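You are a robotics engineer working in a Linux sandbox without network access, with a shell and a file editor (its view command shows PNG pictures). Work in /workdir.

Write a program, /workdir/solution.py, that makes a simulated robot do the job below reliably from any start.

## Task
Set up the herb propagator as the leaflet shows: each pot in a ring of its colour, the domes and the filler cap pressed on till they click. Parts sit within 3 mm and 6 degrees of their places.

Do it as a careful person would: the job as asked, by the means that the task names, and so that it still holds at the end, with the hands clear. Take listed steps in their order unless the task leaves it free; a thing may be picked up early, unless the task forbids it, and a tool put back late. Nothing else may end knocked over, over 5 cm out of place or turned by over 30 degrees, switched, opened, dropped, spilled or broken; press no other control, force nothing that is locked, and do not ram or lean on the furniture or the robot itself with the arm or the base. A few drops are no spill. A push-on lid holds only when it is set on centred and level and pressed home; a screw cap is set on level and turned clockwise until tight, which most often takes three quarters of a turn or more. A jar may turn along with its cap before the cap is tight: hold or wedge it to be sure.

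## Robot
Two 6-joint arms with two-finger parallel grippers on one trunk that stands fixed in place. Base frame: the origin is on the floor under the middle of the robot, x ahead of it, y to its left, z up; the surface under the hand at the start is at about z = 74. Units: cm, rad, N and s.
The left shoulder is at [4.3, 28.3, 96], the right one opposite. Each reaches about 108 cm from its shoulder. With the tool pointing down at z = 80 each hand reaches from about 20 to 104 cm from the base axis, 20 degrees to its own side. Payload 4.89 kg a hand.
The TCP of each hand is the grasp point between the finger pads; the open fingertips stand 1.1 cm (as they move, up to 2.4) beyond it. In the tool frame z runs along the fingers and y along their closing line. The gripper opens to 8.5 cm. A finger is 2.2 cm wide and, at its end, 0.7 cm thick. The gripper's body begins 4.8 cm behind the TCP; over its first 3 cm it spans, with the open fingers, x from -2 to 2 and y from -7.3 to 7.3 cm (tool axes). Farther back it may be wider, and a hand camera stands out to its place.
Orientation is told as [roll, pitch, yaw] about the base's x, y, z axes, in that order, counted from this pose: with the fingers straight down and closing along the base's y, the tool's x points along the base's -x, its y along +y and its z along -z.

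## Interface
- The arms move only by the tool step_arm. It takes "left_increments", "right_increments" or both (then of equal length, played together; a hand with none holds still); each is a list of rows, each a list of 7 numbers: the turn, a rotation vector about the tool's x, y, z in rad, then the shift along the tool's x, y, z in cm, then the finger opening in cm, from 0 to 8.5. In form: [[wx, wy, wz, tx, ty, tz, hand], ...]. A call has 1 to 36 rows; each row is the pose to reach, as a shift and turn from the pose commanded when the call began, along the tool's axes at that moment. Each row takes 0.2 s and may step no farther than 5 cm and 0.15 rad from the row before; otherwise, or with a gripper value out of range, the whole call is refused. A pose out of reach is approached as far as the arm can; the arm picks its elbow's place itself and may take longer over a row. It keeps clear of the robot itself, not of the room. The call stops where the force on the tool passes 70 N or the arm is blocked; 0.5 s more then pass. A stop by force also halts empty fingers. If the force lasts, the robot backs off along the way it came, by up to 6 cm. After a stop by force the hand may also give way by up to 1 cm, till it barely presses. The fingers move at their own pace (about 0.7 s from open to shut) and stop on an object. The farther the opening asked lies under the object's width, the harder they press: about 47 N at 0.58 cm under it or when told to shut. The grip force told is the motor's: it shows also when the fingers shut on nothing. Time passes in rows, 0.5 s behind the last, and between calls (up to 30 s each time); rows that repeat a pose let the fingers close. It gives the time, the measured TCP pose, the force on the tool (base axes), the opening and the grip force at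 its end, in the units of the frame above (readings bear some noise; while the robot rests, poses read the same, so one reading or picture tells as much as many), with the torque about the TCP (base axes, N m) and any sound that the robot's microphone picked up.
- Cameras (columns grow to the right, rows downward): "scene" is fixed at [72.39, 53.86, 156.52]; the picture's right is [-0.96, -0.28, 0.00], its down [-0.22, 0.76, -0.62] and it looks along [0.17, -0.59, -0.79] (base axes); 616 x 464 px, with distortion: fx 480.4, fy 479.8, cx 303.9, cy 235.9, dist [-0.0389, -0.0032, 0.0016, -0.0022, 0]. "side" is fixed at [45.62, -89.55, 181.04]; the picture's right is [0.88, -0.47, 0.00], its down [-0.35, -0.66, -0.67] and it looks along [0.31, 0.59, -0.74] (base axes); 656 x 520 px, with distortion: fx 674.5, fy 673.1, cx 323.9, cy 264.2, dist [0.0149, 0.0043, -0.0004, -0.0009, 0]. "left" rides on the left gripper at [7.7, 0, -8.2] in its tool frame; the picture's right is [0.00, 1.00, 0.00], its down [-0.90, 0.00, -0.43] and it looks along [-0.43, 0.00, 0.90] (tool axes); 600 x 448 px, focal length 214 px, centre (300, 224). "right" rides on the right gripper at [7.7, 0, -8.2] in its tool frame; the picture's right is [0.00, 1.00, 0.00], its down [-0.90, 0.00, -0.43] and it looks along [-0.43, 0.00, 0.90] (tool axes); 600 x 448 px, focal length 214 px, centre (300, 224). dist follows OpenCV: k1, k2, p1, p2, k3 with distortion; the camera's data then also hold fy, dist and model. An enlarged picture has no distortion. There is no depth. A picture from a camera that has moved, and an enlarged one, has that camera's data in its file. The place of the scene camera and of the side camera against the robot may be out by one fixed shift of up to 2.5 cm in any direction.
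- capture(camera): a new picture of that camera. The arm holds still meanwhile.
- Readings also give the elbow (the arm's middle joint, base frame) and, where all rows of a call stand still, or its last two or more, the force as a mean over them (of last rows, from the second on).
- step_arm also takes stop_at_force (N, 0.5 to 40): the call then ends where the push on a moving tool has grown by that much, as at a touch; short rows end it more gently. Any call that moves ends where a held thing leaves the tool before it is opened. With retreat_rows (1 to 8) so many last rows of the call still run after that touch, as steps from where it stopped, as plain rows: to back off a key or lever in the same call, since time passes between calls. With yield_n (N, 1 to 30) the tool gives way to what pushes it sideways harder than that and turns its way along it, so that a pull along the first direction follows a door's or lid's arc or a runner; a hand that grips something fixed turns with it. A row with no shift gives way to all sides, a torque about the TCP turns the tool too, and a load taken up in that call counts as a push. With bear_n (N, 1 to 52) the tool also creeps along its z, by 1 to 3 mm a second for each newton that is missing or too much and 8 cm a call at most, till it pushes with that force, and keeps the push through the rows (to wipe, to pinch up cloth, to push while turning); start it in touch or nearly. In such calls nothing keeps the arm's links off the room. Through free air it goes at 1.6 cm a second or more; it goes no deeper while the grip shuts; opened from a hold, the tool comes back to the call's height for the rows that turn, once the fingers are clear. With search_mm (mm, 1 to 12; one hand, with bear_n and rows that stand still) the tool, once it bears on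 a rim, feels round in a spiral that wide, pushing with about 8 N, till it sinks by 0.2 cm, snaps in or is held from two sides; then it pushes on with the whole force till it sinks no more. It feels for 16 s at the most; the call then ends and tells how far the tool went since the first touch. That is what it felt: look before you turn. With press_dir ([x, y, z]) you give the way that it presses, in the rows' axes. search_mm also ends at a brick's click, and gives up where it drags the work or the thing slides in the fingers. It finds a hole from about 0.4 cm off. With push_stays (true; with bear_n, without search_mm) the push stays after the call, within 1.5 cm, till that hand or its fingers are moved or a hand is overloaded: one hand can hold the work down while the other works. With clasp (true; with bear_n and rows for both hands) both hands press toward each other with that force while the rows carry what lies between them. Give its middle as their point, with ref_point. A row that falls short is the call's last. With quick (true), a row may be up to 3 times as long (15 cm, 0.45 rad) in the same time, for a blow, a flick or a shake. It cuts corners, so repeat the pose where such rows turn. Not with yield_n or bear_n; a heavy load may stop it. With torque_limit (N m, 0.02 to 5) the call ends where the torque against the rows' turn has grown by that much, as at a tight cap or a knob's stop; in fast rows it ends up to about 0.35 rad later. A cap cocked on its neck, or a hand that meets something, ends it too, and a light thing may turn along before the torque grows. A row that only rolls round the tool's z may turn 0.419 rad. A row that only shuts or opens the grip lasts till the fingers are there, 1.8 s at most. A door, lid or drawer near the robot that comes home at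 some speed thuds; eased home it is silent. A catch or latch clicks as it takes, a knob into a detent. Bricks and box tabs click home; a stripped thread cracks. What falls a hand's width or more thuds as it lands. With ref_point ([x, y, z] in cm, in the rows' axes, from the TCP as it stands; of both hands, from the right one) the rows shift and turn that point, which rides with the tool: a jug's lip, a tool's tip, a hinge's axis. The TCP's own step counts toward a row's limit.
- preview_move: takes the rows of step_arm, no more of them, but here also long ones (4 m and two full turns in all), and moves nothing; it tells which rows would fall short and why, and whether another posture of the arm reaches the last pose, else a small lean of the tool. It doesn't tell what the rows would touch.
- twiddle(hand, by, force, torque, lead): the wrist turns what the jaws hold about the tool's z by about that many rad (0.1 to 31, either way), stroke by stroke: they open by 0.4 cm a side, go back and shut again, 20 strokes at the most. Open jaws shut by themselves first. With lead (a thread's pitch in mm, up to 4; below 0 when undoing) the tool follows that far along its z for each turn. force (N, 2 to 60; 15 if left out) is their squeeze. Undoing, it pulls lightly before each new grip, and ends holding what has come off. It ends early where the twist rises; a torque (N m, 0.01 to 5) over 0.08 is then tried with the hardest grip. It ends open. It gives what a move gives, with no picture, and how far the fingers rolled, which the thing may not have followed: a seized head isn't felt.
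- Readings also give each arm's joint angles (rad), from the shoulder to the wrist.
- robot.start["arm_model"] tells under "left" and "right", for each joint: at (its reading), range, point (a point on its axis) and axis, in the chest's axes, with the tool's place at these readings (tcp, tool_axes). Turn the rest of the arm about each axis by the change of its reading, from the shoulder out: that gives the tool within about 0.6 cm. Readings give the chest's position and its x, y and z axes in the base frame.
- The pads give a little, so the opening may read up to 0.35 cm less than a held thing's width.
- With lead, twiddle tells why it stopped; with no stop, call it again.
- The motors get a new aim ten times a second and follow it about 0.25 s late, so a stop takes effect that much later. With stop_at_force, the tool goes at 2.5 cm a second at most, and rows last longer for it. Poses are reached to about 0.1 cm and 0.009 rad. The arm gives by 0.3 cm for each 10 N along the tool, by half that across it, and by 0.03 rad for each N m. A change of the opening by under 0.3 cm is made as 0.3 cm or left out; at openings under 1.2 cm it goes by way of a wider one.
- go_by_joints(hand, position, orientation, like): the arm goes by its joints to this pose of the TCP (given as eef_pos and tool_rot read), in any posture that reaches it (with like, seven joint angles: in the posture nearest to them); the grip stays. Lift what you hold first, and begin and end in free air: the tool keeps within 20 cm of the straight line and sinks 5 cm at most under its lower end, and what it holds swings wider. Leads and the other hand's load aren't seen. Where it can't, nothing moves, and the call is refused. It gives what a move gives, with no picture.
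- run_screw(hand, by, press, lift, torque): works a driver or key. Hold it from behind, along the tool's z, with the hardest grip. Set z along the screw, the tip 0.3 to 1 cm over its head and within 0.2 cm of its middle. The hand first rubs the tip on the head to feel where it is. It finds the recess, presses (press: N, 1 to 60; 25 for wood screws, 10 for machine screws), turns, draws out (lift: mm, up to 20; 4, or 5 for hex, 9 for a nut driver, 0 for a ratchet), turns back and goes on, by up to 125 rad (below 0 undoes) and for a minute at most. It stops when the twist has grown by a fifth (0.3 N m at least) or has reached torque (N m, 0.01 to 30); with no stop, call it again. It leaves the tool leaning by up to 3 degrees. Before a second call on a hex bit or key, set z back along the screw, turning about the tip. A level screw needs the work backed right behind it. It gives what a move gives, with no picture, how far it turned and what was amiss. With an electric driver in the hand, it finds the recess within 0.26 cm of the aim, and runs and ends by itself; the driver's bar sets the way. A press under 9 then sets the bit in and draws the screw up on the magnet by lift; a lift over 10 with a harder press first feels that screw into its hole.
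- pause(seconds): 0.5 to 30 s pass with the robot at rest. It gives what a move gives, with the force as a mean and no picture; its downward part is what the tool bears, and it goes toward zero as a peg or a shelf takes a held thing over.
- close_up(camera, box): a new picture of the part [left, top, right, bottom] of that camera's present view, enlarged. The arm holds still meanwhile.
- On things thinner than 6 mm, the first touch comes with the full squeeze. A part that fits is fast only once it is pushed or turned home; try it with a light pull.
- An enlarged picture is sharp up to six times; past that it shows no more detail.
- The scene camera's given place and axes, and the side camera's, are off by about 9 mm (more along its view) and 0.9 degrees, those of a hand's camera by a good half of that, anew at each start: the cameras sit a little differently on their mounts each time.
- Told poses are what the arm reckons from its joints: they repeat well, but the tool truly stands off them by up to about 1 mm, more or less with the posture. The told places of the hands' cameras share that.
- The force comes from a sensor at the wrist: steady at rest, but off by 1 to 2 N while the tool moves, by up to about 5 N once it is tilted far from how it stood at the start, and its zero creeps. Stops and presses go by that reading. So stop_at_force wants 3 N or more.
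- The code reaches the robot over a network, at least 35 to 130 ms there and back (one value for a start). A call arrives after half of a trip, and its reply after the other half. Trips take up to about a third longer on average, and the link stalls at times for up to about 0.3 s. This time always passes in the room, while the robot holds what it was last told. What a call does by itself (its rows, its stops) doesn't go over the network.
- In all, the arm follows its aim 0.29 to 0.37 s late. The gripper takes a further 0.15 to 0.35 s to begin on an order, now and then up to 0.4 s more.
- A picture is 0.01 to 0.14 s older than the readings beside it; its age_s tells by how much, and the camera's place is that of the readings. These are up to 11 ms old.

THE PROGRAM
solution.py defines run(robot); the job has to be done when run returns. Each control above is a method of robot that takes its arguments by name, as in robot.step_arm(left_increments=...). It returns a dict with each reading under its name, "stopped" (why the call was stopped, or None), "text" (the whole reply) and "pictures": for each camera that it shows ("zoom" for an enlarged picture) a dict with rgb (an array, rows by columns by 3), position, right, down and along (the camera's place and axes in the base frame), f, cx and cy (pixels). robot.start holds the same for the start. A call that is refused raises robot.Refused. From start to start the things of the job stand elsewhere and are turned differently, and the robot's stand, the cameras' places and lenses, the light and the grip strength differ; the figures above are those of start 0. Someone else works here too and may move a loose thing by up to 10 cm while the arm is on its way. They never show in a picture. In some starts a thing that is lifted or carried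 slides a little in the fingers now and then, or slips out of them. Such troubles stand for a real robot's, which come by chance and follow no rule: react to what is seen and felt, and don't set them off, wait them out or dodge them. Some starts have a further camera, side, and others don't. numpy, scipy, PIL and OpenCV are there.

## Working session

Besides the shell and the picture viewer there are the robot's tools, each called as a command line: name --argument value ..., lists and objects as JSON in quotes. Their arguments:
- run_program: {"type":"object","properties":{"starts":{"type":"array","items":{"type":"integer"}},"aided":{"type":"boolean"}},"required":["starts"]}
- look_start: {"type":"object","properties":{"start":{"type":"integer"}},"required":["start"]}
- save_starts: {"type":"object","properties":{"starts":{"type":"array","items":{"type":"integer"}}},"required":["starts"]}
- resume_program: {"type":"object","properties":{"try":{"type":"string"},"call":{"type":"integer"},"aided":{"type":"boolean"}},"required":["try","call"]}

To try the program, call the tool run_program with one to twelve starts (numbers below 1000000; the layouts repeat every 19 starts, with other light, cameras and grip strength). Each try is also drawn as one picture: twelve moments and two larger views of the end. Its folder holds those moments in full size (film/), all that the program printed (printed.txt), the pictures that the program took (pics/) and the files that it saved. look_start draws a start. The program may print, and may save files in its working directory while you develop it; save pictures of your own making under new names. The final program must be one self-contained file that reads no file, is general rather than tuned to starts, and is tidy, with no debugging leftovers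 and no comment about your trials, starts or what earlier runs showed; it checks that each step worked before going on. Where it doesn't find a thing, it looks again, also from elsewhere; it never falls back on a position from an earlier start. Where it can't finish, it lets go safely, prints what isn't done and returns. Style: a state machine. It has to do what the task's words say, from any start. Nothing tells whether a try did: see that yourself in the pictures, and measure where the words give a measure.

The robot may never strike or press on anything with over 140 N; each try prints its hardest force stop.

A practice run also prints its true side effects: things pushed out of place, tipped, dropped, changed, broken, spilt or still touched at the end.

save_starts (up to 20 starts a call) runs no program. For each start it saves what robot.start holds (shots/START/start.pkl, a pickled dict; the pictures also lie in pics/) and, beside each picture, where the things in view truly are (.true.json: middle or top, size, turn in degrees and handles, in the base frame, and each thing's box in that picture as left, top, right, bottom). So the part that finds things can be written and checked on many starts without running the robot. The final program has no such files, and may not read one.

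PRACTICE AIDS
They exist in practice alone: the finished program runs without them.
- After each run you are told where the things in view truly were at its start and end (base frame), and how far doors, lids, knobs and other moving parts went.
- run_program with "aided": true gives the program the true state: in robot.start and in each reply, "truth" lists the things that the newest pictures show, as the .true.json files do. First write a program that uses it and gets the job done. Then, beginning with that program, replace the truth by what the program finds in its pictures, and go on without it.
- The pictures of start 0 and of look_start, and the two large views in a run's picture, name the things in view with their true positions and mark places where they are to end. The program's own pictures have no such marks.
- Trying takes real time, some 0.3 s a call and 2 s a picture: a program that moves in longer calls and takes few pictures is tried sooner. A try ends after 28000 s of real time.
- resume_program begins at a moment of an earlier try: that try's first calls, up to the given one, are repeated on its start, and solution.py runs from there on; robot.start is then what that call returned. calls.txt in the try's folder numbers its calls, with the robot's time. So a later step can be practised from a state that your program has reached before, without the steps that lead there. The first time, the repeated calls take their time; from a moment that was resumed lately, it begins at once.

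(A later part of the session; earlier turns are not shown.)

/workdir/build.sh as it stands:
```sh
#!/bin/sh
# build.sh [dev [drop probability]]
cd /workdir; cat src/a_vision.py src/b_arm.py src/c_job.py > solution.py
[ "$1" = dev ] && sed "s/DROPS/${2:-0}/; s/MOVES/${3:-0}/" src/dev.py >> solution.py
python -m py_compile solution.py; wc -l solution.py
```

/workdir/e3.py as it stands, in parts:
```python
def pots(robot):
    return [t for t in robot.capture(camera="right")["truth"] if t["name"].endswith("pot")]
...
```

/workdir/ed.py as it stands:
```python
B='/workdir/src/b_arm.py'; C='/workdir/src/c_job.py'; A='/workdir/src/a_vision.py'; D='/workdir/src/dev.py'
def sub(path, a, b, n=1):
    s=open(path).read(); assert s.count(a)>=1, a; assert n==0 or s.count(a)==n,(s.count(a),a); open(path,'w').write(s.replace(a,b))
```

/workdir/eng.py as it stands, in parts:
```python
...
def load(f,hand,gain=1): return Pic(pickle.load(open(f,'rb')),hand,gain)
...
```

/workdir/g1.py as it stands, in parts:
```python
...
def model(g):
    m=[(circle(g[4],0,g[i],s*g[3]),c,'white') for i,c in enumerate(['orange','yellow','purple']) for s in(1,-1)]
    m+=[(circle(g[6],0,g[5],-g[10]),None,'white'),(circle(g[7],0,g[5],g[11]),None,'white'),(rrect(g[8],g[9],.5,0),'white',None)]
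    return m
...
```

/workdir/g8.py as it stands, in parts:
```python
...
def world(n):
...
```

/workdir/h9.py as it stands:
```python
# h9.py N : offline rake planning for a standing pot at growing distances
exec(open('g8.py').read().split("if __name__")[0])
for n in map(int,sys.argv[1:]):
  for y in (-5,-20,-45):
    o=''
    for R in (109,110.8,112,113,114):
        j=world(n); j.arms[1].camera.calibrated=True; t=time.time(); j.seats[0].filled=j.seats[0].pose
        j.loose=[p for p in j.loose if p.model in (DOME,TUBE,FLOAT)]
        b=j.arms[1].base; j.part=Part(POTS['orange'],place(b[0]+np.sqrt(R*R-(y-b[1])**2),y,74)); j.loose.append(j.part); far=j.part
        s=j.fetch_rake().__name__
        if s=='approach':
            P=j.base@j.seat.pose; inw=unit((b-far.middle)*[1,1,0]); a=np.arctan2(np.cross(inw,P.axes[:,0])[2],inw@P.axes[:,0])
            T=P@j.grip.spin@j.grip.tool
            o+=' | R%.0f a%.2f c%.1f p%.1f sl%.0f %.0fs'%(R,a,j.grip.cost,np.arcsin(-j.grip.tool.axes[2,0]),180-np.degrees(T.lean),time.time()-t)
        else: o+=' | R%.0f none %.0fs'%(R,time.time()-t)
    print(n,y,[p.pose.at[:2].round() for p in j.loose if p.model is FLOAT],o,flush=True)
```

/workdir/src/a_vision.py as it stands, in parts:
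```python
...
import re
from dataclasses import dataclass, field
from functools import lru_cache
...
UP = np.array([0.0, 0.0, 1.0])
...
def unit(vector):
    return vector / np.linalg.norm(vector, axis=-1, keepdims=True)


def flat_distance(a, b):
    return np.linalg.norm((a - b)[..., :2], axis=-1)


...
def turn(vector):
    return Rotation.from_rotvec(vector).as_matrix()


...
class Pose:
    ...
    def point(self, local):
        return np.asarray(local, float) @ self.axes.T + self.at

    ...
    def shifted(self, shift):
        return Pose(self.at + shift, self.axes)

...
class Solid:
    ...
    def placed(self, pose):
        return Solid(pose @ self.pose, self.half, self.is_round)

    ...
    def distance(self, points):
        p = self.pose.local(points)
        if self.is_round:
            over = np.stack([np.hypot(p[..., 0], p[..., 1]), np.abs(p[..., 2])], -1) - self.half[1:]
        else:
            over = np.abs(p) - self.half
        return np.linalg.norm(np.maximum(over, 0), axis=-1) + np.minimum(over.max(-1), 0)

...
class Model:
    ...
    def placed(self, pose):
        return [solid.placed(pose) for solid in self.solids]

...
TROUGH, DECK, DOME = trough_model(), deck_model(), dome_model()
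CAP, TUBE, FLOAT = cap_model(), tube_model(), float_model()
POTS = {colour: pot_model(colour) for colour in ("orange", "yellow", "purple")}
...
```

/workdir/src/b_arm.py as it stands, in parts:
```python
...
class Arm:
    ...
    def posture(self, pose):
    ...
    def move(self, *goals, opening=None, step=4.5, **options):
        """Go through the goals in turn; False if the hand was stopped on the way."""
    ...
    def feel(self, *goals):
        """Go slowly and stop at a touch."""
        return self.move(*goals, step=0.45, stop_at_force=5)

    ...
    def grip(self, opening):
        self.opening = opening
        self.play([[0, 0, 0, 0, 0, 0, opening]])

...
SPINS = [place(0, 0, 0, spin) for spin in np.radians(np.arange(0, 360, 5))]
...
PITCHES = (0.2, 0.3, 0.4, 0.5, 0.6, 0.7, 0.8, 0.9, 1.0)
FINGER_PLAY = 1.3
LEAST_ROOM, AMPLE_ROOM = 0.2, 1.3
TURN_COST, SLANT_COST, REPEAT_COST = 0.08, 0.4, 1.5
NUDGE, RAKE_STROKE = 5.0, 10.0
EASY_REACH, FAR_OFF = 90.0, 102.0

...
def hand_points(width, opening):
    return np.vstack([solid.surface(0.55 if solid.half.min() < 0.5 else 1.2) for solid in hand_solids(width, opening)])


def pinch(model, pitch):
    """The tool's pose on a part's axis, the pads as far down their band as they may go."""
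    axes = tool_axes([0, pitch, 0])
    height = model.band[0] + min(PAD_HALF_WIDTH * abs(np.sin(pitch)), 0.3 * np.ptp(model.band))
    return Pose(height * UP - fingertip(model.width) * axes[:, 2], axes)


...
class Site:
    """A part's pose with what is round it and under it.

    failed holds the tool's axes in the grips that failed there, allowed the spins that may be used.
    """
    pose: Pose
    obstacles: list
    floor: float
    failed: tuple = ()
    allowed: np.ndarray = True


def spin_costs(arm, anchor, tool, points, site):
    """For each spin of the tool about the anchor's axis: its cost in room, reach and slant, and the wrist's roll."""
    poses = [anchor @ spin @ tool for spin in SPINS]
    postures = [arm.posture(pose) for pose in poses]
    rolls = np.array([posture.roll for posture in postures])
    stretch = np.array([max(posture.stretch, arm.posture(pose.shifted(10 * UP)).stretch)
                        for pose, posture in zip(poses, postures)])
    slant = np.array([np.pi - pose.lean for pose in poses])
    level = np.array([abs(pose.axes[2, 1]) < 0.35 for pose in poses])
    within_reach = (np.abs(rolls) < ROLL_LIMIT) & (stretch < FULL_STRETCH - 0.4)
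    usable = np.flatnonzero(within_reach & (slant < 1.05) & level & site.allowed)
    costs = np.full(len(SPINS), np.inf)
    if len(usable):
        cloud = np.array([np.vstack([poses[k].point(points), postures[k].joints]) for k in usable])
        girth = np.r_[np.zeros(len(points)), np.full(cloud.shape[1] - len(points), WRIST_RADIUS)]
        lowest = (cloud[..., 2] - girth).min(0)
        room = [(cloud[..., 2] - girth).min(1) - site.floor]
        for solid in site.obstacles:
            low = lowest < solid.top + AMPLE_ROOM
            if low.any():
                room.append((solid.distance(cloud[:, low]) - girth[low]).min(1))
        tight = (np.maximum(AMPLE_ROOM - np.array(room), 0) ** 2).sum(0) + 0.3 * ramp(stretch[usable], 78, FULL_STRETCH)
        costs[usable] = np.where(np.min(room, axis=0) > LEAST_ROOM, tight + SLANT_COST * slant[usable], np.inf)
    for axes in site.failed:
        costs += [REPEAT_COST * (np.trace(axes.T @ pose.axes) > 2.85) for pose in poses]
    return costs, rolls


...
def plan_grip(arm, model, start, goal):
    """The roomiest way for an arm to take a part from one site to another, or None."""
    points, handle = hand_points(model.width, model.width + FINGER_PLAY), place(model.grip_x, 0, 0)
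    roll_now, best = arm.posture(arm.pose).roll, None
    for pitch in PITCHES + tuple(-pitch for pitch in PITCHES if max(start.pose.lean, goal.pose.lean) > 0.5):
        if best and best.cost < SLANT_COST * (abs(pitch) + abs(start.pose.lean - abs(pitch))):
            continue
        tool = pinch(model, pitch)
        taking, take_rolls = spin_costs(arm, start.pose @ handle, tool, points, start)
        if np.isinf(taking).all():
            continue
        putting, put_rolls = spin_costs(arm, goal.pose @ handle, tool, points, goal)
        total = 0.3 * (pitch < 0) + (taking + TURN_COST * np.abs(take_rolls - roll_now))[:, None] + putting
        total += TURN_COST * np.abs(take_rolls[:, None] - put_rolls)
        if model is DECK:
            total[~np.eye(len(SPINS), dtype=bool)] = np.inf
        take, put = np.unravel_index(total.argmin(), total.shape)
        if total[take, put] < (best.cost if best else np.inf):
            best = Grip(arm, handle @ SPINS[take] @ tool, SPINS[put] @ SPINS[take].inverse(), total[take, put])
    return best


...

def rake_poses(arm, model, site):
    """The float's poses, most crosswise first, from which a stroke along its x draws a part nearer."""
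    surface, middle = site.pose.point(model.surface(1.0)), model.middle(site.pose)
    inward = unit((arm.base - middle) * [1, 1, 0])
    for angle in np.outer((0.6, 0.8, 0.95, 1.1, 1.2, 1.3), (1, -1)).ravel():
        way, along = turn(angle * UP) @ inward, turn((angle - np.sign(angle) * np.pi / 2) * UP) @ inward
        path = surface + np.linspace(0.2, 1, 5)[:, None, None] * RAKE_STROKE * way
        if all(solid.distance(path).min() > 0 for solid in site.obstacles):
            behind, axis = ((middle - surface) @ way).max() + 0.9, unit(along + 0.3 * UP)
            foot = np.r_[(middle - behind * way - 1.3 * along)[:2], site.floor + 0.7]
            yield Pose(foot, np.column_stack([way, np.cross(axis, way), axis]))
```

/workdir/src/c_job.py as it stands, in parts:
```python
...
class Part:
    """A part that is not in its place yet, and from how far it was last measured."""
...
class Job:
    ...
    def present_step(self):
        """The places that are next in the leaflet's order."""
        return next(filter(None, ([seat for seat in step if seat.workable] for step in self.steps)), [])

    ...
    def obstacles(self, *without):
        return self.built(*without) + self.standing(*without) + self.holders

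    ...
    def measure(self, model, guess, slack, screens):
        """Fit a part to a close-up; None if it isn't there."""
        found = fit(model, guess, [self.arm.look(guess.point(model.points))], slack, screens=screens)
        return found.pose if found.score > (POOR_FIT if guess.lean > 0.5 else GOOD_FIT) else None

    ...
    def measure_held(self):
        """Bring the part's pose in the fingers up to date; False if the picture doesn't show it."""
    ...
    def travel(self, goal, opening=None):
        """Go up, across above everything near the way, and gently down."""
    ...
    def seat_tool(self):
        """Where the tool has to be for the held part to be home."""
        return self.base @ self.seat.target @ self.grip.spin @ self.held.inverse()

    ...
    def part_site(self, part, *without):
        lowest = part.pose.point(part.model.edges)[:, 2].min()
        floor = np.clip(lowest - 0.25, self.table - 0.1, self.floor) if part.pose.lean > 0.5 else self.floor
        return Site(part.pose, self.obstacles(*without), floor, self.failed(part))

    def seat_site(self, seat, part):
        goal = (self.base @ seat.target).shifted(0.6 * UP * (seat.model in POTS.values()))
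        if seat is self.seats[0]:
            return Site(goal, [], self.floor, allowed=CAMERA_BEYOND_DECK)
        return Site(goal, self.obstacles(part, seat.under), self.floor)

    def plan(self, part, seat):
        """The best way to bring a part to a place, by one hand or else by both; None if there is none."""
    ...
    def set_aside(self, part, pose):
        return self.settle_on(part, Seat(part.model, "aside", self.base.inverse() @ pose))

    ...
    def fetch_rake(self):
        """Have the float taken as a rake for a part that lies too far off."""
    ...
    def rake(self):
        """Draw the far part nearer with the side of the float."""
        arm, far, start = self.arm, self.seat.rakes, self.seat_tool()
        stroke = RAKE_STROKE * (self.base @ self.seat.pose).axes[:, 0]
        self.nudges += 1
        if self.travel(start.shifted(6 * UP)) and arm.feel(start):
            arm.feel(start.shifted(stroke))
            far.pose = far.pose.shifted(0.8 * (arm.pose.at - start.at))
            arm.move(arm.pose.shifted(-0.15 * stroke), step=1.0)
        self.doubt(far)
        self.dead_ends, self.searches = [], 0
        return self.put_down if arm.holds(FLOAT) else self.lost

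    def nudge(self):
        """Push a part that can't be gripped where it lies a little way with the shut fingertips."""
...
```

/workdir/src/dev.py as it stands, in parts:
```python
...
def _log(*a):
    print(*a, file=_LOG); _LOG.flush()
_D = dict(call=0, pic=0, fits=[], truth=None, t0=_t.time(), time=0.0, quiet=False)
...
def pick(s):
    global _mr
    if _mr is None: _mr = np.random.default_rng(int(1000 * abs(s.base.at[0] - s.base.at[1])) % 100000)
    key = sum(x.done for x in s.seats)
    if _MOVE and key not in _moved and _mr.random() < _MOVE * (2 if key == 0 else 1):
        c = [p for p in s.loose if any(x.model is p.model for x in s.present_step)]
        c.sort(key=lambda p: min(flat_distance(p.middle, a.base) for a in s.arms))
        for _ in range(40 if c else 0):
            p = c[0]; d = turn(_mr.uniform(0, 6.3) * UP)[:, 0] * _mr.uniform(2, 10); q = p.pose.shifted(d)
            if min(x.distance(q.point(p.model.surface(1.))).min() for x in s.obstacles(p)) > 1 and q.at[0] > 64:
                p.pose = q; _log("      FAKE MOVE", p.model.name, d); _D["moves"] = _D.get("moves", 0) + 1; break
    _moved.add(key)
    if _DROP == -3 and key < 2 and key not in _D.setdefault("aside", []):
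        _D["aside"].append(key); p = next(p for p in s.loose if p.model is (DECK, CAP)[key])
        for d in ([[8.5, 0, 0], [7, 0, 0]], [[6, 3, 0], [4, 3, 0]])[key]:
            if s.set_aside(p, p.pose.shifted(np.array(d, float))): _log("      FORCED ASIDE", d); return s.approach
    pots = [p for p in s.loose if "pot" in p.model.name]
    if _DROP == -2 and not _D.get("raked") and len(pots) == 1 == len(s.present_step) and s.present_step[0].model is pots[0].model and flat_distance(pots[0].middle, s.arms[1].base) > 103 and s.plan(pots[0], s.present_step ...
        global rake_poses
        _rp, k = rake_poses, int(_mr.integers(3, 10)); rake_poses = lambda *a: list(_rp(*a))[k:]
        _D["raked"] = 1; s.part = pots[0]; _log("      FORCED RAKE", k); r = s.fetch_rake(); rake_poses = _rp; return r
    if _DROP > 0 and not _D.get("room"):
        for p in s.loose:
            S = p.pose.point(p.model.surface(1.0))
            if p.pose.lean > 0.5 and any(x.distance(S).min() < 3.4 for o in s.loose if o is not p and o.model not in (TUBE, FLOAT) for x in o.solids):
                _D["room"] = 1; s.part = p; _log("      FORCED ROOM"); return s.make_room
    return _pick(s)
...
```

```bash
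cd /workdir && cat > /tmp/p.py <<'E'
from ed import *
sub(B,'''    failed holds the tool's axes in the grips that failed there, allowed the spins that may be used.
    """''','''    failed holds the tool's axes in the grips that failed there, allowed the spins that may be used;
    the arm has to reach as far as lift above it.
    """''')
sub(B,'''    allowed: np.ndarray = True
''','''    allowed: np.ndarray = True
    lift: float = 10.0
''')
sub(B,"arm.posture(pose.shifted(10 * UP)).stretch)","arm.posture(pose.shifted(site.lift * UP)).stretch)")
sub(B,'''NUDGE, RAKE_STROKE = 5.0, 10.0
''','''NUDGE, RAKE_STROKE, RAKE_LIFT = 5.0, 10.0, 2.5
''')
sub(B,'''    for pitch in PITCHES + tuple(-pitch for pitch in PITCHES if max(start.pose.lean, goal.pose.lean) > 0.5):
''','''    for pitch in PITCHES + BACK_PITCHES if max(start.pose.lean, goal.pose.lean) > 0.5 else PITCHES:
''')
sub(B,'''FINGER_PLAY = 1.3
''','''BACK_PITCHES = (0.0, *(-pitch for pitch in PITCHES))
FINGER_PLAY = 1.3
''')
s=open(B).read(); i=s.index("def rake_poses(")
open(B,"w").write(s[:i]+'''def hook_poses(model, site, inward):
    """The float's poses, deepest first, in which it slopes down over a lying part."""
    edges, middle = site.pose.point(model.edges), model.middle(site.pose)
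    lengthwise = unit(site.pose.axis * [1, 1, 0])
    for way in [way for way, least in ((lengthwise, 0.6), (inward, -0.6)) if lengthwise @ inward > least]:
        axis, across = unit(way + 0.6 * UP), np.cross(UP, way)
        for beyond in (4.0, 3.2, 2.4, 1.6):
            rod = Pose(middle - beyond * way + 4 * UP, np.column_stack([np.cross(across, axis), across, axis]))
            while rod.at[2] > site.floor + 0.7 and min(solid.distance(edges).min() for solid in FLOAT.placed(rod)) > 0.25:
                rod = rod.shifted(-0.05 * UP)
            yield rod


def sweep_poses(model, site, inward):
    """The float's poses, most crosswise first, in which it lies beside a part that won't just roll away from it."""
    surface, middle, axis = site.pose.point(model.surface(1.0)), model.middle(site.pose), site.pose.axis
    for angle in np.outer((0.6, 0.8, 0.95, 1.1, 1.2, 1.3), (1, -1)).ravel():
        way, along = turn(angle * UP) @ inward, turn((angle - np.sign(angle) * np.pi / 2) * UP) @ inward
        rolling = np.cross(UP, axis) * np.sign(np.cross(UP, axis) @ way) - 1.7 * axis[2] * axis
        if not lies(site.pose) or rolling @ inward > 0.2:
            behind, rod = ((middle - surface) @ way).max() + 0.9, unit(along + 0.3 * UP)
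            foot = np.r_[(middle - behind * way - 1.3 * along)[:2], site.floor + 0.7]
            yield Pose(foot, np.column_stack([way, np.cross(rod, way), rod]))


def lies(pose):
    return abs(pose.axis[2]) < 0.5


def rake_stroke(rod):
    """A stroke goes level, toward the float's x."""
    return RAKE_STROKE * unit(rod.axes[:, 0] * [1, 1, 0])


def rake_poses(arm, model, site):
    """The float's poses, the best first, from which a stroke draws a part nearer and past nothing else."""
    surface, inward = site.pose.point(model.surface(1.0)), unit((arm.base - model.middle(site.pose)) * [1, 1, 0])
    for rod in (*(hook_poses(model, site, inward) if lies(site.pose) else ()), *sweep_poses(model, site, inward)):
        path = surface + np.linspace(0.2, 1, 5)[:, None, None] * rake_stroke(rod)
        if all(solid.distance(path).min() > 0 for solid in site.obstacles):
            yield rod
''')
sub(C,'''        return Site(goal, self.obstacles(part, seat.under), self.floor)
''','''        site = Site(goal, self.obstacles(part, seat.under), self.floor)
        return replace(site, lift=RAKE_LIFT) if seat.rakes else site
''')
sub(A,"from dataclasses import dataclass, field","from dataclasses import dataclass, field, replace")
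sub(C,'''        """Draw the far part nearer with the side of the float."""
        arm, far, start = self.arm, self.seat.rakes, self.seat_tool()
        stroke = RAKE_STROKE * (self.base @ self.seat.pose).axes[:, 0]
        self.nudges += 1
        if self.travel(start.shifted(6 * UP)) and arm.feel(start):
            arm.feel(start.shifted(stroke))
            far.pose = far.pose.shifted(0.8 * (arm.pose.at - start.at))
            arm.move(arm.pose.shifted(-0.15 * stroke), step=1.0)
''','''        """Draw the far part nearer with the side of the float."""
        arm, far, rod = self.arm, self.seat.rakes, self.base @ self.seat.pose
        self.nudges += 1
        if self.travel(self.seat_tool().shifted(2 * RAKE_LIFT * (UP + 0.5 * rod.axis))) and self.measure_held():
            pose = self.measure(far.model, far.pose, far.slack, FLOAT.placed(arm.pose @ self.held)) or far.pose
            start, stroke = self.seat_tool().shifted((far.model.middle(pose) - far.middle) * [1, 1, 0]), rake_stroke(rod)
            arm.feel(start.shifted(RAKE_LIFT * UP), start)
            if arm.pose.at[2] < start.at[2] + 0.5:
                arm.feel(arm.pose.shifted(stroke))
            far.pose = pose.shifted(0.8 * (arm.pose.at - start.at) * [1, 1, 0])
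            arm.move(arm.pose.shifted(-0.1 * stroke), arm.pose.shifted(6 * UP), step=1.0)
            self.measure_held()
''')
E
PYTHONPATH=. python /tmp/p.py
cat > h12.py <<'E'
# h12.py N : offline rake planning for a lying pot at growing distances and all headings
exec(open('g8.py').read().split("if __name__")[0])
def lying(x,y,heading,z=74.0):
    t=np.radians(74.2); ax=turn(heading*UP)@turn([0,-t,0]); P=Pose(np.zeros(3),ax); m=POTS['orange']
    return P.shifted(np.r_[(np.array([x,y,0])-m.middle(P))[:2],z-P.point(m.edges)[:,2].min()])
if __name__=='__main__':
  n=int(sys.argv[1]); y=float(sys.argv[2])
  for psi in map(float,sys.argv[3:]):
    o=''
    for R in (107,109,111,113,115,117):
        j=world(n); j.arms[1].camera.calibrated=True; t=time.time(); j.seats[0].filled=j.seats[0].pose
        j.loose=[p for p in j.loose if p.model in (DOME,TUBE,FLOAT)]
        b=j.arms[1].base; x=b[0]+np.sqrt(R*R-(y-b[1])**2)
        far=j.part=Part(POTS['orange'],lying(x,y,np.arctan2(y-b[1],x-b[0])+np.radians(psi))); j.loose.append(j.part)
        if R<110 and j.plan(far,j.steps[2][0]): o+=' | %d grip'%R; continue
        s=j.fetch_rake().__name__
        if s=='approach':
            P=j.base@j.seat.pose; inw=unit((b-far.middle)*[1,1,0]); w=unit(rake_stroke(P)); a=np.arctan2(np.cross(inw,w)[2],inw@w)
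            T=P@j.grip.spin@j.grip.tool
            o+=' | %d %s a%.2f b%.1f z%.1f p%.1f sl%.0f %.0fs'%(R,'hook' if P.axis[2]>.4 else 'side',a,(far.middle-P.at)@w,P.at[2]-74,np.arcsin(-j.grip.tool.axes[2,0]),180-np.degrees(T.lean),time.time()-t)
        else: o+=' | %d none %.0fs'%(R,time.time()-t)
    print(psi,o,flush=True)
E
nproc; for p in 0 30 -45 70 -90 120 150 180; do python h12.py 6 -37 $p & done; wait; python h9.py 6
```

```text
2
0.0  | 107 grip | 109 hook a0.00 b4.0 z3.6 p-0.3 sl43 8s | 111 hook a0.00 b4.0 z3.6 p-0.2 sl48 4s | 113 hook a0.00 b2.4 z4.6 p-0.2 sl48 10s | 115 none 25s | 117 none 24s
30.0  | 107 grip | 109 hook a0.52 b4.0 z3.6 p-0.3 sl43 7s | 111 hook a0.52 b2.4 z4.6 p-0.2 sl48 10s | 113 hook a0.00 b2.4 z4.6 p-0.2 sl48 22s | 115 none 24s | 117 none 22s
150.0  | 107 side a0.95 b3.4 z0.6 p-0.5 sl47 14s | 109 side a0.95 b3.4 z0.6 p-0.5 sl47 13s | 111 side a1.10 b3.3 z0.6 p-0.5 sl47 13s | 113 side a1.20 b3.3 z0.6 p-0.4 sl52 15s | 115 none 18s | 117 none 15s
120.0  | 107 hook a-0.00 b4.0 z4.1 p-0.4 sl38 7s | 109 hook a0.00 b4.0 z4.1 p-0.3 sl43 7s | 111 hook a0.00 b4.0 z4.1 p-0.2 sl48 3s | 113 hook a0.00 b2.4 z5.0 p-0.2 sl48 10s | 115 none 39s | 117 none 31s
70.0  | 107 hook a-0.00 b4.0 z3.5 p-0.4 sl38 7s | 109 hook a0.00 b4.0 z3.5 p-0.3 sl43 7s | 111 hook a0.00 b4.0 z3.5 p-0.2 sl48 3s | 113 hook a0.00 b2.4 z4.5 p-0.2 sl48 10s | 115 none 45s | 117 none 30s
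-90.0  | 107 hook a-0.00 b4.0 z2.8 p-0.4 sl38 8s | 109 hook a0.00 b4.0 z2.8 p-0.3 sl43 7s | 111 hook a0.00 b4.0 z2.8 p-0.2 sl48 3s | 113 hook a0.00 b2.4 z3.7 p-0.2 sl48 10s | 115 none 48s | 117 none 30s
180.0  | 107 grip | 109 side a0.95 b4.0 z0.6 p-0.5 sl47 20s | 111 side a1.10 b3.7 z0.6 p-0.5 sl47 21s | 113 side a-1.20 b3.7 z0.6 p-0.4 sl52 29s | 115 none 22s | 117 none 9s
-45.0  | 107 hook a-0.79 b2.4 z4.6 p-0.3 sl43 14s | 109 hook a0.00 b4.0 z3.6 p-0.3 sl43 20s | 111 hook a0.00 b4.0 z3.6 p-0.2 sl48 15s | 113 hook a0.00 b2.4 z4.6 p-0.2 sl48 21s | 115 none 32s | 117 none 12s
6 -5 [array([76., 19.])]  | R109 a0.60 c1.5 p-0.6 sl42 1s | R111 a0.60 c3.0 p0.4 sl51 1s | R112 a1.10 c1.9 p0.5 sl47 5s | R113 a1.20 c1.9 p0.4 sl52 6s | R114 a1.30 c1.9 p0.4 sl52 8s
6 -20 [array([76., 19.])]  | R109 a0.95 c1.6 p-0.6 sl42 4s | R111 a1.10 c1.6 p-0.6 sl42 5s | R112 a-1.10 c1.7 p-0.5 sl47 6s | R113 a1.20 c1.7 p-0.4 sl52 6s | R114 a1.30 c1.7 p-0.4 sl52 8s
6 -45 [array([76., 19.])]  | R109 a0.95 c1.6 p-0.5 sl47 4s | R111 a1.10 c1.6 p-0.5 sl47 5s | R112 a-1.10 c1.7 p-0.5 sl47 6s | R113 a1.20 c2.2 p-0.4 sl52 6s | R114 a1.30 c1.7 p-0.4 sl52 8s
```

```bash
cd /workdir && cat > /tmp/p.py <<'E'
from ed import *
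sub(B,'''    the arm has to reach as far as lift above it.
''','''    the arm has to reach as far as lift above it, with the tool no farther than slant from upright.
''')
sub(B,'''    lift: float = 10.0
''','''    lift: float = 10.0
    slant: float = 1.05
''')
sub(B,"(slant < 1.05)","(slant < site.slant)")
sub(C,"replace(site, lift=RAKE_LIFT)","replace(site, lift=RAKE_LIFT, slant=1.35)")
sub(B,'''            while rod.at[2] > site.floor + 0.7 and min(solid.distance(edges).min() for solid in FLOAT.placed(rod)) > 0.25:
''','''            while rod.at[2] > site.floor + 0.7 and all(s.distance(edges).min() > 0.1 for s in FLOAT.placed(rod)):
''')
sub(B,"for beyond in (4.0, 3.2, 2.4, 1.6):","for beyond in (4.0, 3.2, 2.5, 1.9):")
sub(D,'''    if _DROP > 0 and not _D.get("room"):''','''    if _DROP == -5 and len(pots) == 1 == len(s.present_step) and s.present_step[0].model is pots[0].model:
        p = pots[0]; b = s.arms[1].base; R = flat_distance(p.middle, b); out = unit((p.middle - b) * [1, 1, 0])
        psi = np.degrees(np.arctan2(np.cross(out, -p.pose.axis)[2], out @ -p.pose.axis)); now = "R%.1f psi%.0f lean%.0f" % (R, psi, np.degrees(p.pose.lean))
        if _D.get("phase") == "raked": print(_D["line"], "->", now, "GAIN %.1f" % (_D["R"] - R), "moved %.1f" % flat_distance(p.middle, _D["mid"])); _D["phase"] = None
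        if _D.get("phase") == "laid" and lies(p.pose):
            _rp, k = rake_poses, int(_mr.choice([0, 1, 2, 3, 0, 1, 2, 3, 4, 6])); rake_poses = lambda *a: list(_rp(*a))[k:]
            s.part, s.nudges = p, 0; globals()["FAR_OFF"] = 90; r = s.fetch_rake(); rake_poses = _rp
            if r.__name__ == "approach":
                P = s.base @ s.seat.pose; w = unit(rake_stroke(P))
                _D.update(phase="raked", R=R, mid=p.middle, line="%s %s a%.0f b%.1f" % (now, "hook" if P.axis[2] > .4 else "side", np.degrees(np.arctan2(np.cross(-out, w)[2], -out @ w)), (p.middle - P.at) @ w)); return r
        if _D.get("trials", 0) >= 5: return s.finish
        for R in np.arange(107, 96, -0.5):
            y = _mr.uniform(-46, -30); x = b[0] + np.sqrt(R * R - (y - b[1]) ** 2); h = np.arctan2(y - b[1], x - b[0]) + _mr.uniform(-0.7, 0.7)
            P = Pose(np.zeros(3), turn(h * UP) @ turn([0, -1.295, 0])); P = P.shifted(np.r_[(np.array([x, y, 0]) - p.model.middle(P))[:2], s.table + 0.45 - P.point(p.model.edges)[:, 2].min()])
            s.failures = []
            if s.set_aside(p, P) and not s.grip.next_grip: _D["phase"] = "laid"; _D["trials"] = _D.get("trials", 0) + 1; _log("      FORCED LAY"); return s.approach
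        if not _D.get("stood") == _D.get("trials") and s.set_aside(p, Pose(np.array([95., -36, s.floor]))): _D["stood"] = _D.get("trials"); return s.approach
        print("no lay"); return s.finish
    if _DROP > 0 and not _D.get("room"):''')
E
PYTHONPATH=. python /tmp/p.py; for p in 0 30; do python h12.py 6 -37 $p & done; wait; ./build.sh dev -5 0; python - <<'E'
import glob,json,numpy as np
for n in range(19):
    T={}
    for f in glob.glob(f'/workdir/shots/{n}/pics/*.true.json'):
        for t in json.load(open(f))['things']: T[t['name'],tuple(t['centre'])]=t
    P=[t['centre'] for t in T.values() if t['name'].endswith('pot')]
    print(n,np.round(sorted(np.hypot(p[0]-6,p[1]+42) for p in P)))
E
```

```text
0.0  | 107 grip | 109 hook a0.00 b4.0 z3.4 p-0.3 sl43 1s | 111 hook a0.00 b4.0 z3.4 p-0.2 sl48 1s | 113 hook a0.00 b2.5 z4.3 p-0.2 sl48 2s | 115 none 5s | 117 none 5s
30.0  | 107 grip | 109 hook a0.52 b4.0 z3.4 p-0.3 sl43 1s | 111 hook a0.52 b2.5 z4.3 p-0.2 sl48 2s | 113 hook a0.00 b2.5 z4.4 p-0.2 sl48 5s | 115 none 5s | 117 none 5s
2096 solution.py
0 [ 80.  86.  90.  94. 100. 105.]
1 [ 79.  86.  88.  94.  96. 102.]
2 [ 88.  90.  97.  97. 106. 106.]
3 [ 84.  86.  87. 102. 103. 106.]
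4 [ 81.  85.  86.  94. 105. 105.]
5 [ 85.  87.  90.  93. 101. 106.]
6 [85. 87. 89. 90. 94. 97.]
7 [ 87.  87.  92.  94. 101. 104.]
8 [ 84.  86.  86.  92.  95. 105.]
9 [ 79.  86.  88.  94.  97. 107.]
10 [ 84.  86.  92.  93.  96. 104.]
11 [ 80.  90.  90.  94. 106. 106.]
12 [ 85.  89.  95. 101. 105. 106.]
13 [ 85.  85.  86.  93.  95. 103.]
14 [ 86.  86.  88.  95. 102. 104.]
15 [ 85.  88.  90.  95. 105. 106.]
16 [ 80.  85.  86.  87.  95. 104.]
17 [ 88.  88.  92. 105. 105. 105.]
18 [ 86.  86.  88.  94.  95. 106.]
```

```bash
cd /workdir && cat > /tmp/q.py <<'E'
exec(open('h12.py').read().replace("if __name__=='__main__':","if 0:"))
j=world(6); a=j.arms[1]; b=a.base; j.seats[0].filled=j.seats[0].pose; j.loose=[p for p in j.loose if p.model in (DOME,TUBE,FLOAT)]
far=Part(POTS['orange'],lying(b[0]+114.9,-37,0.04)); j.loose.append(far)
for rod in list(rake_poses(a,far.model,j.part_site(far,far)))[:4]:
    for p in (-.2,0,.1,.2,.3):
        tool=pinch(FLOAT,p); P=[rod@s@tool for s in SPINS]; k=int(np.argmin([a.posture(x.shifted(2.5*UP)).stretch+9*(abs(x.axes[2,1])>.35) for x in P]))
        print(rod.at,p,k,a.posture(P[k].shifted(2.5*UP)).stretch.round(1),a.posture(P[k]).roll.round(2),round(180-np.degrees(P[k].lean)),P[k].at,spin_costs(a,rod,tool,hand_points(1,2.3),Site(rod,j.obstacles(),j.floor,lift=2.5,slant=1.35))[0].min())
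E
python /tmp/q.py
```

```text
[124.91 -36.84  77.44] -0.2 40 83.2 -0.4 70 [115.49 -37.38  82.56] inf
[124.91 -36.84  77.44] 0 1 83.3 2.98 59 [115.87 -37.2   82.87] inf
[124.91 -36.84  77.44] 0.1 4 83.1 2.72 64 [115.67 -37.29  82.72] inf
[124.91 -36.84  77.44] 0.2 4 83.2 2.74 70 [115.49 -37.38  82.56] inf
[124.91 -36.84  77.44] 0.3 4 83.8 2.76 75 [115.34 -37.47  82.4 ] inf
[124.11 -36.87  77.94] -0.2 40 82.4 -0.4 70 [114.69 -37.42  83.06] inf
[124.11 -36.87  77.94] 0 1 82.4 2.98 59 [115.07 -37.23  83.37] inf
[124.11 -36.87  77.94] 0.1 4 82.2 2.72 64 [114.87 -37.33  83.22] inf
[124.11 -36.87  77.94] 0.2 4 82.4 2.74 70 [114.69 -37.42  83.06] inf
[124.11 -36.87  77.94] 0.3 4 82.9 2.76 75 [114.54 -37.5   82.9 ] inf
[123.41 -36.9   78.34] -0.2 40 81.6 -0.4 70 [114.   -37.44  83.46] inf
[123.41 -36.9   78.34] 0 1 81.7 2.98 59 [114.37 -37.26  83.77] inf
[123.41 -36.9   78.34] 0.1 4 81.5 2.72 64 [114.17 -37.35  83.62] inf
[123.41 -36.9   78.34] 0.2 4 81.6 2.74 70 [114.   -37.44  83.46] inf
[123.41 -36.9   78.34] 0.3 4 82.1 2.76 75 [113.84 -37.53  83.3 ] inf
[122.81 -36.92  78.74] -0.2 40 80.9 -0.4 70 [113.4  -37.47  83.86] inf
[122.81 -36.92  78.74] 0 1 81.1 2.98 59 [113.77 -37.29  84.17] inf
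[122.81 -36.92  78.74] 0.1 4 80.8 2.72 64 [113.57 -37.38  84.02] 0.872450626270625
[122.81 -36.92  78.74] 0.2 4 80.9 2.74 70 [113.4  -37.47  83.86] inf
[122.81 -36.92  78.74] 0.3 4 81.5 2.76 75 [113.24 -37.55  83.7 ] inf
```

run_program --starts '[1,8,13,16]' --aided true

```text
start 1: the program ran to its end; ended at 907 s after 434 calls; force stops 0; side effects: none; picture: runs/036_start1/film.png
truly, at the start (base frame, cm): propagator trough middle [83.0, -3.2, 76.1], turned -90.0 degrees; gauge tube middle [83.0, 19.3, 78.2], turned -90.0 degrees; red-tipped float middle [76.0, 19.3, 79.3], turned -90.0 degrees; pot deck middle [88.5, 32.5, 75.8], turned 0.0 degrees; orange basil pot middle [102.0, -33.2, 77.1], turned -27.0 degrees; orange basil pot middle [91.3, -33.5, 77.1], turned -90.0 degrees; yellow parsley pot middle [94.2, -41.1, 77.1], turned -119.0 degrees; yellow parsley pot middle [98.9, -24.9, 77.1], turned -90.0 degrees; purple chive pot middle [107.5, -49.5, 76.7], turned 66.0 degrees; purple chive pot middle [84.6, -49.4, 76.7], turned 55.0 degrees; clear dome middle [83.7, -24.9, 76.8], turned -90.0 degrees; clear dome middle [83.7, -33.5, 76.8], turned -90.0 degrees; blue filler cap middle [90.0, 19.3, 75.6], turned -90.0 degrees; clear dome middle [83.7, -42.1, 76.8], turned -90.0 degrees; clear dome middle [76.1, -24.9, 76.8], turned -90.0 degrees; clear dome middle [76.1, -33.5, 76.8], turned -90.0 degrees
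truly, at the end (base frame, cm): propagator trough middle [83.1, -3.2, 76.1], turned -90.0 degrees; gauge tube middle [82.9, 19.3, 78.2], turned -90.0 degrees; red-tipped float middle [75.9, 19.4, 79.4], turned -84.0 degrees; pot deck middle [83.2, -3.2, 78.8], turned -90.0 degrees; orange basil pot middle [79.5, 7.1, 77.5], turned -2.0 degrees; orange basil pot middle [86.7, 7.2, 77.5], turned 40.0 degrees; yellow parsley pot middle [86.7, -0.4, 77.5], turned -93.0 degrees; yellow parsley pot middle [79.5, -0.5, 77.5], turned 15.0 degrees; purple chive pot middle [109.6, -37.7, 76.4], turned -113.0 degrees; purple chive pot middle [86.8, -8.1, 77.5], turned -15.0 degrees; clear dome middle [83.7, -24.9, 76.8], turned -90.0 degrees; clear dome middle [83.7, -33.5, 76.8], turned -90.0 degrees; blue filler cap middle [79.6, -15.0, 78.2], turned 150.0 degrees; clear dome middle [83.7, -42.1, 76.8], turned -90.0 degrees; clear dome middle [76.1, -24.9, 76.8], turned -90.0 degrees; clear dome middle [76.1, -33.5, 76.8], turned -90.0 degrees
R106.3 psi29 lean74 hook a-0 b4.0 -> R102.5 psi25 lean90 GAIN 3.8 moved 4.8
R107.3 psi-23 lean74 hook a-23 b3.2 -> R103.2 psi-37 lean74 GAIN 4.0 moved 4.5
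R107.0 psi-18 lean74 hook a-18 b3.2 -> R101.3 psi-6 lean74 GAIN 5.6 moved 5.9
R107.0 psi-14 lean74 hook a-14 b1.9 -> R104.8 psi-18 lean89 GAIN 2.2 moved 2.3
R105.9 psi-24 lean74 hook a-24 b2.5 -> R103.1 psi-26 lean89 GAIN 2.8 moved 3.1
Not done: purple pot in the front purple ring; dome on the pot in the back orange ring; dome on the pot in the front orange ring; dome on the pot in the back yellow ring; dome on the pot in the front yellow ring; dome on the pot in the back purple ring; dome on the pot in the front purple ring; gauge tube in LEVEL; float in the gauge tube
approach:17 grasp:17 carry:17 align:7 insert:7 check:6 press:1 check_others:1 search:1 put_down:10 examine:15 rake:5 drops 0 moves 0 sim 907 real 985 calls 434

start 8: the program ran to its end; ended at 959 s after 476 calls; force stops 0; side effects: none; picture: runs/036_start8/film.png
truly, at the start (base frame, cm): propagator trough middle [85.0, -3.0, 76.1], turned -90.0 degrees; gauge tube middle [83.0, 19.3, 78.2], turned -90.0 degrees; red-tipped float middle [76.0, 19.3, 79.3], turned -90.0 degrees; pot deck middle [88.5, 32.5, 75.8], turned 0.0 degrees; orange basil pot middle [97.5, -29.3, 77.1], turned 133.0 degrees; orange basil pot middle [90.2, -35.5, 77.1], turned -91.0 degrees; yellow parsley pot middle [91.8, -42.2, 77.1], turned -99.0 degrees; yellow parsley pot middle [110.2, -30.8, 76.7], turned -82.0 degrees; purple chive pot middle [100.9, -46.9, 77.1], turned 89.0 degrees; purple chive pot middle [90.4, -26.9, 77.1], turned -91.0 degrees; clear dome middle [82.8, -26.7, 76.8], turned -91.0 degrees; clear dome middle [82.6, -35.3, 76.8], turned -91.0 degrees; blue filler cap middle [90.0, 19.3, 75.6], turned -90.0 degrees; clear dome middle [82.4, -43.9, 76.8], turned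 -91.0 degrees; clear dome middle [75.2, -26.5, 76.8], turned -91.0 degrees; clear dome middle [75.0, -35.1, 76.8], turned -91.0 degrees
truly, at the end (base frame, cm): propagator trough middle [85.0, -3.0, 76.1], turned -90.0 degrees; gauge tube middle [83.1, 19.3, 78.2], turned -90.0 degrees; red-tipped float middle [62.5, 23.4, 74.5], turned 138.0 degrees; pot deck middle [85.1, -3.0, 78.8], turned -90.0 degrees; orange basil pot middle [81.4, 7.4, 77.5], turned 148.0 degrees; orange basil pot middle [88.7, 7.5, 77.5], turned -121.0 degrees; yellow parsley pot middle [88.7, -0.2, 77.5], turned -128.0 degrees; yellow parsley pot middle [113.7, -36.6, 76.2], turned 113.0 degrees; purple chive pot middle [81.5, -7.8, 77.5], turned 113.0 degrees; purple chive pot middle [88.7, -7.8, 77.5], turned -36.0 degrees; clear dome middle [82.8, -26.7, 76.8], turned -91.0 degrees; clear dome middle [82.6, -35.3, 76.8], turned -91.0 degrees; blue filler cap middle [81.5, -14.8, 78.2], turned 155.0 degrees; clear dome middle [82.4, -43.9, 76.8], turned -91.0 degrees; clear dome middle [75.2, -26.5, 76.8], turned -91.0 degrees; clear dome middle [75.0, -35.1, 76.8], turned -91.0 degrees
R107.1 psi32 lean75 hook a32 b4.0 -> R101.6 psi37 lean75 GAIN 5.4 moved 6.2
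R107.1 psi-2 lean75 hook a-2 b3.2 -> R103.1 psi-7 lean75 GAIN 3.9 moved 3.9
Not done: yellow pot in the front yellow ring; dome on the pot in the back orange ring; dome on the pot in the front orange ring; dome on the pot in the back yellow ring; dome on the pot in the front yellow ring; dome on the pot in the back purple ring; dome on the pot in the front purple ring; gauge tube in LEVEL; float in the gauge tube
approach:15 grasp:15 carry:14 align:7 insert:7 check:6 press:1 check_others:1 search:1 give_up_grip:1 examine:10 put_down:7 rake:2 drops 0 moves 0 sim 959 real 974 calls 476

start 13: the program ran to its end; ended at 982 s after 494 calls; force stops 0; side effects: none; picture: runs/036_start13/film.png
truly, at the start (base frame, cm): propagator trough middle [83.6, -4.0, 76.1], turned -89.0 degrees; gauge tube middle [83.0, 19.3, 78.2], turned -90.0 degrees; red-tipped float middle [76.0, 19.3, 79.3], turned -90.0 degrees; pot deck middle [88.5, 32.5, 75.8], turned 0.0 degrees; orange basil pot middle [108.9, -38.6, 76.7], turned -8.0 degrees; orange basil pot middle [90.4, -34.4, 77.1], turned -88.0 degrees; yellow parsley pot middle [90.6, -41.4, 77.1], turned 161.0 degrees; yellow parsley pot middle [99.6, -28.5, 77.1], turned 57.0 degrees; purple chive pot middle [99.0, -39.1, 77.1], turned -25.0 degrees; purple chive pot middle [90.2, -25.8, 77.1], turned -88.0 degrees; clear dome middle [82.6, -26.1, 76.8], turned -88.0 degrees; clear dome middle [82.8, -34.7, 76.8], turned -88.0 degrees; blue filler cap middle [90.0, 19.3, 75.6], turned -90.0 degrees; clear dome middle [83.1, -43.3, 76.8], turned -88.0 degrees; clear dome middle [75.0, -26.3, 76.8], turned -88.0 degrees; clear dome middle [75.2, -34.9, 76.8], turned -88.0 degrees
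truly, at the end (base frame, cm): propagator trough middle [83.7, -4.3, 76.1], turned -89.0 degrees; gauge tube middle [83.0, 19.3, 78.2], turned -90.0 degrees; red-tipped float middle [79.2, 25.5, 74.9], turned 120.0 degrees; pot deck middle [83.8, -4.4, 78.8], turned -89.0 degrees; orange basil pot middle [113.3, -34.1, 76.2], turned 179.0 degrees; orange basil pot middle [87.2, 6.1, 77.5], turned -58.0 degrees; yellow parsley pot middle [87.3, -1.6, 77.5], turned 152.0 degrees; yellow parsley pot middle [80.2, -1.7, 77.5], turned 54.0 degrees; purple chive pot middle [80.2, -9.3, 77.5], turned 6.0 degrees; purple chive pot middle [87.5, -9.2, 77.5], turned -28.0 degrees; clear dome middle [82.6, -26.1, 76.8], turned -88.0 degrees; clear dome middle [82.8, -34.7, 76.8], turned -88.0 degrees; blue filler cap middle [80.4, -16.3, 78.2], turned 151.0 degrees; clear dome middle [83.1, -43.3, 76.8], turned -88.0 degrees; clear dome middle [75.0, -26.3, 76.8], turned -88.0 degrees; clear dome middle [75.2, -34.9, 76.8], turned -88.0 degrees
R106.8 psi37 lean74 hook a37 b2.5 -> R103.0 psi39 lean90 GAIN 3.8 moved 4.5
Not done: orange pot in the front orange ring; dome on the pot in the back orange ring; dome on the pot in the front orange ring; dome on the pot in the back yellow ring; dome on the pot in the front yellow ring; dome on the pot in the back purple ring; dome on the pot in the front purple ring; gauge tube in LEVEL; float in the gauge tube
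approach:14 grasp:14 carry:14 align:8 insert:8 put_down:7 check:6 press:1 check_others:1 search:1 examine:7 rake:1 drops 0 moves 0 sim 982 real 966 calls 494

start 16: the program ran to its end; ended at 966 s after 455 calls; force stops 0; side effects: none; picture: runs/036_start16/film.png
truly, at the start (base frame, cm): propagator trough middle [85.0, -3.0, 76.1], turned -90.0 degrees; gauge tube middle [83.0, 19.3, 78.2], turned -90.0 degrees; red-tipped float middle [76.0, 19.3, 79.3], turned -90.0 degrees; pot deck middle [88.5, 32.5, 75.8], turned 0.0 degrees; orange basil pot middle [85.5, -48.9, 76.7], turned -96.0 degrees; orange basil pot middle [91.3, -33.5, 77.1], turned -90.0 degrees; yellow parsley pot middle [91.3, -42.1, 77.1], turned -90.0 degrees; yellow parsley pot middle [109.2, -32.5, 76.7], turned -135.0 degrees; purple chive pot middle [101.3, -44.9, 77.1], turned -162.0 degrees; purple chive pot middle [91.3, -24.9, 77.1], turned -90.0 degrees; clear dome middle [83.7, -24.9, 76.8], turned -90.0 degrees; clear dome middle [83.7, -33.5, 76.8], turned -90.0 degrees; blue filler cap middle [90.0, 19.3, 75.6], turned -90.0 degrees; clear dome middle [83.7, -42.1, 76.8], turned -90.0 degrees; clear dome middle [76.1, -24.9, 76.8], turned -90.0 degrees; clear dome middle [76.1, -33.5, 76.8], turned -90.0 degrees
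truly, at the end (base frame, cm): propagator trough middle [85.0, -3.0, 76.1], turned -90.0 degrees; gauge tube middle [83.0, 19.4, 78.2], turned -90.0 degrees; red-tipped float middle [80.7, 23.6, 74.9], turned -23.0 degrees; pot deck middle [85.1, -3.0, 78.8], turned -90.0 degrees; orange basil pot middle [88.7, 7.4, 77.5], turned -91.0 degrees; orange basil pot middle [81.5, 7.4, 77.5], turned -61.0 degrees; yellow parsley pot middle [88.7, -0.2, 77.5], turned -65.0 degrees; yellow parsley pot middle [113.6, -37.2, 76.2], turned 115.0 degrees; purple chive pot middle [81.5, -7.8, 77.5], turned -132.0 degrees; purple chive pot middle [88.7, -7.8, 77.5], turned -75.0 degrees; clear dome middle [83.7, -24.9, 76.8], turned -90.0 degrees; clear dome middle [83.7, -33.5, 76.8], turned -90.0 degrees; blue filler cap middle [81.5, -14.8, 78.2], turned 154.0 degrees; clear dome middle [83.7, -42.1, 76.8], turned -90.0 degrees; clear dome middle [76.1, -24.9, 76.8], turned -90.0 degrees; clear dome middle [76.1, -33.5, 76.8], turned -90.0 degrees
R107.4 psi32 lean74 hook a32 b2.5 -> R104.6 psi33 lean90 GAIN 2.8 moved 3.2
R107.1 psi-30 lean74 hook a-30 b2.5 -> R102.8 psi-23 lean89 GAIN 4.3 moved 4.6
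R106.4 psi32 lean74 hook a32 b2.5 -> R103.5 psi33 lean90 GAIN 2.9 moved 3.4
Not done: yellow pot in the front yellow ring; dome on the pot in the back orange ring; dome on the pot in the front orange ring; dome on the pot in the back yellow ring; dome on the pot in the front yellow ring; dome on the pot in the back purple ring; dome on the pot in the front purple ring; gauge tube in LEVEL; float in the gauge tube
approach:15 grasp:15 carry:15 align:7 insert:7 check:6 press:1 check_others:1 search:1 put_down:8 examine:11 rake:3 drops 0 moves 0 sim 966 real 1014 calls 455
```

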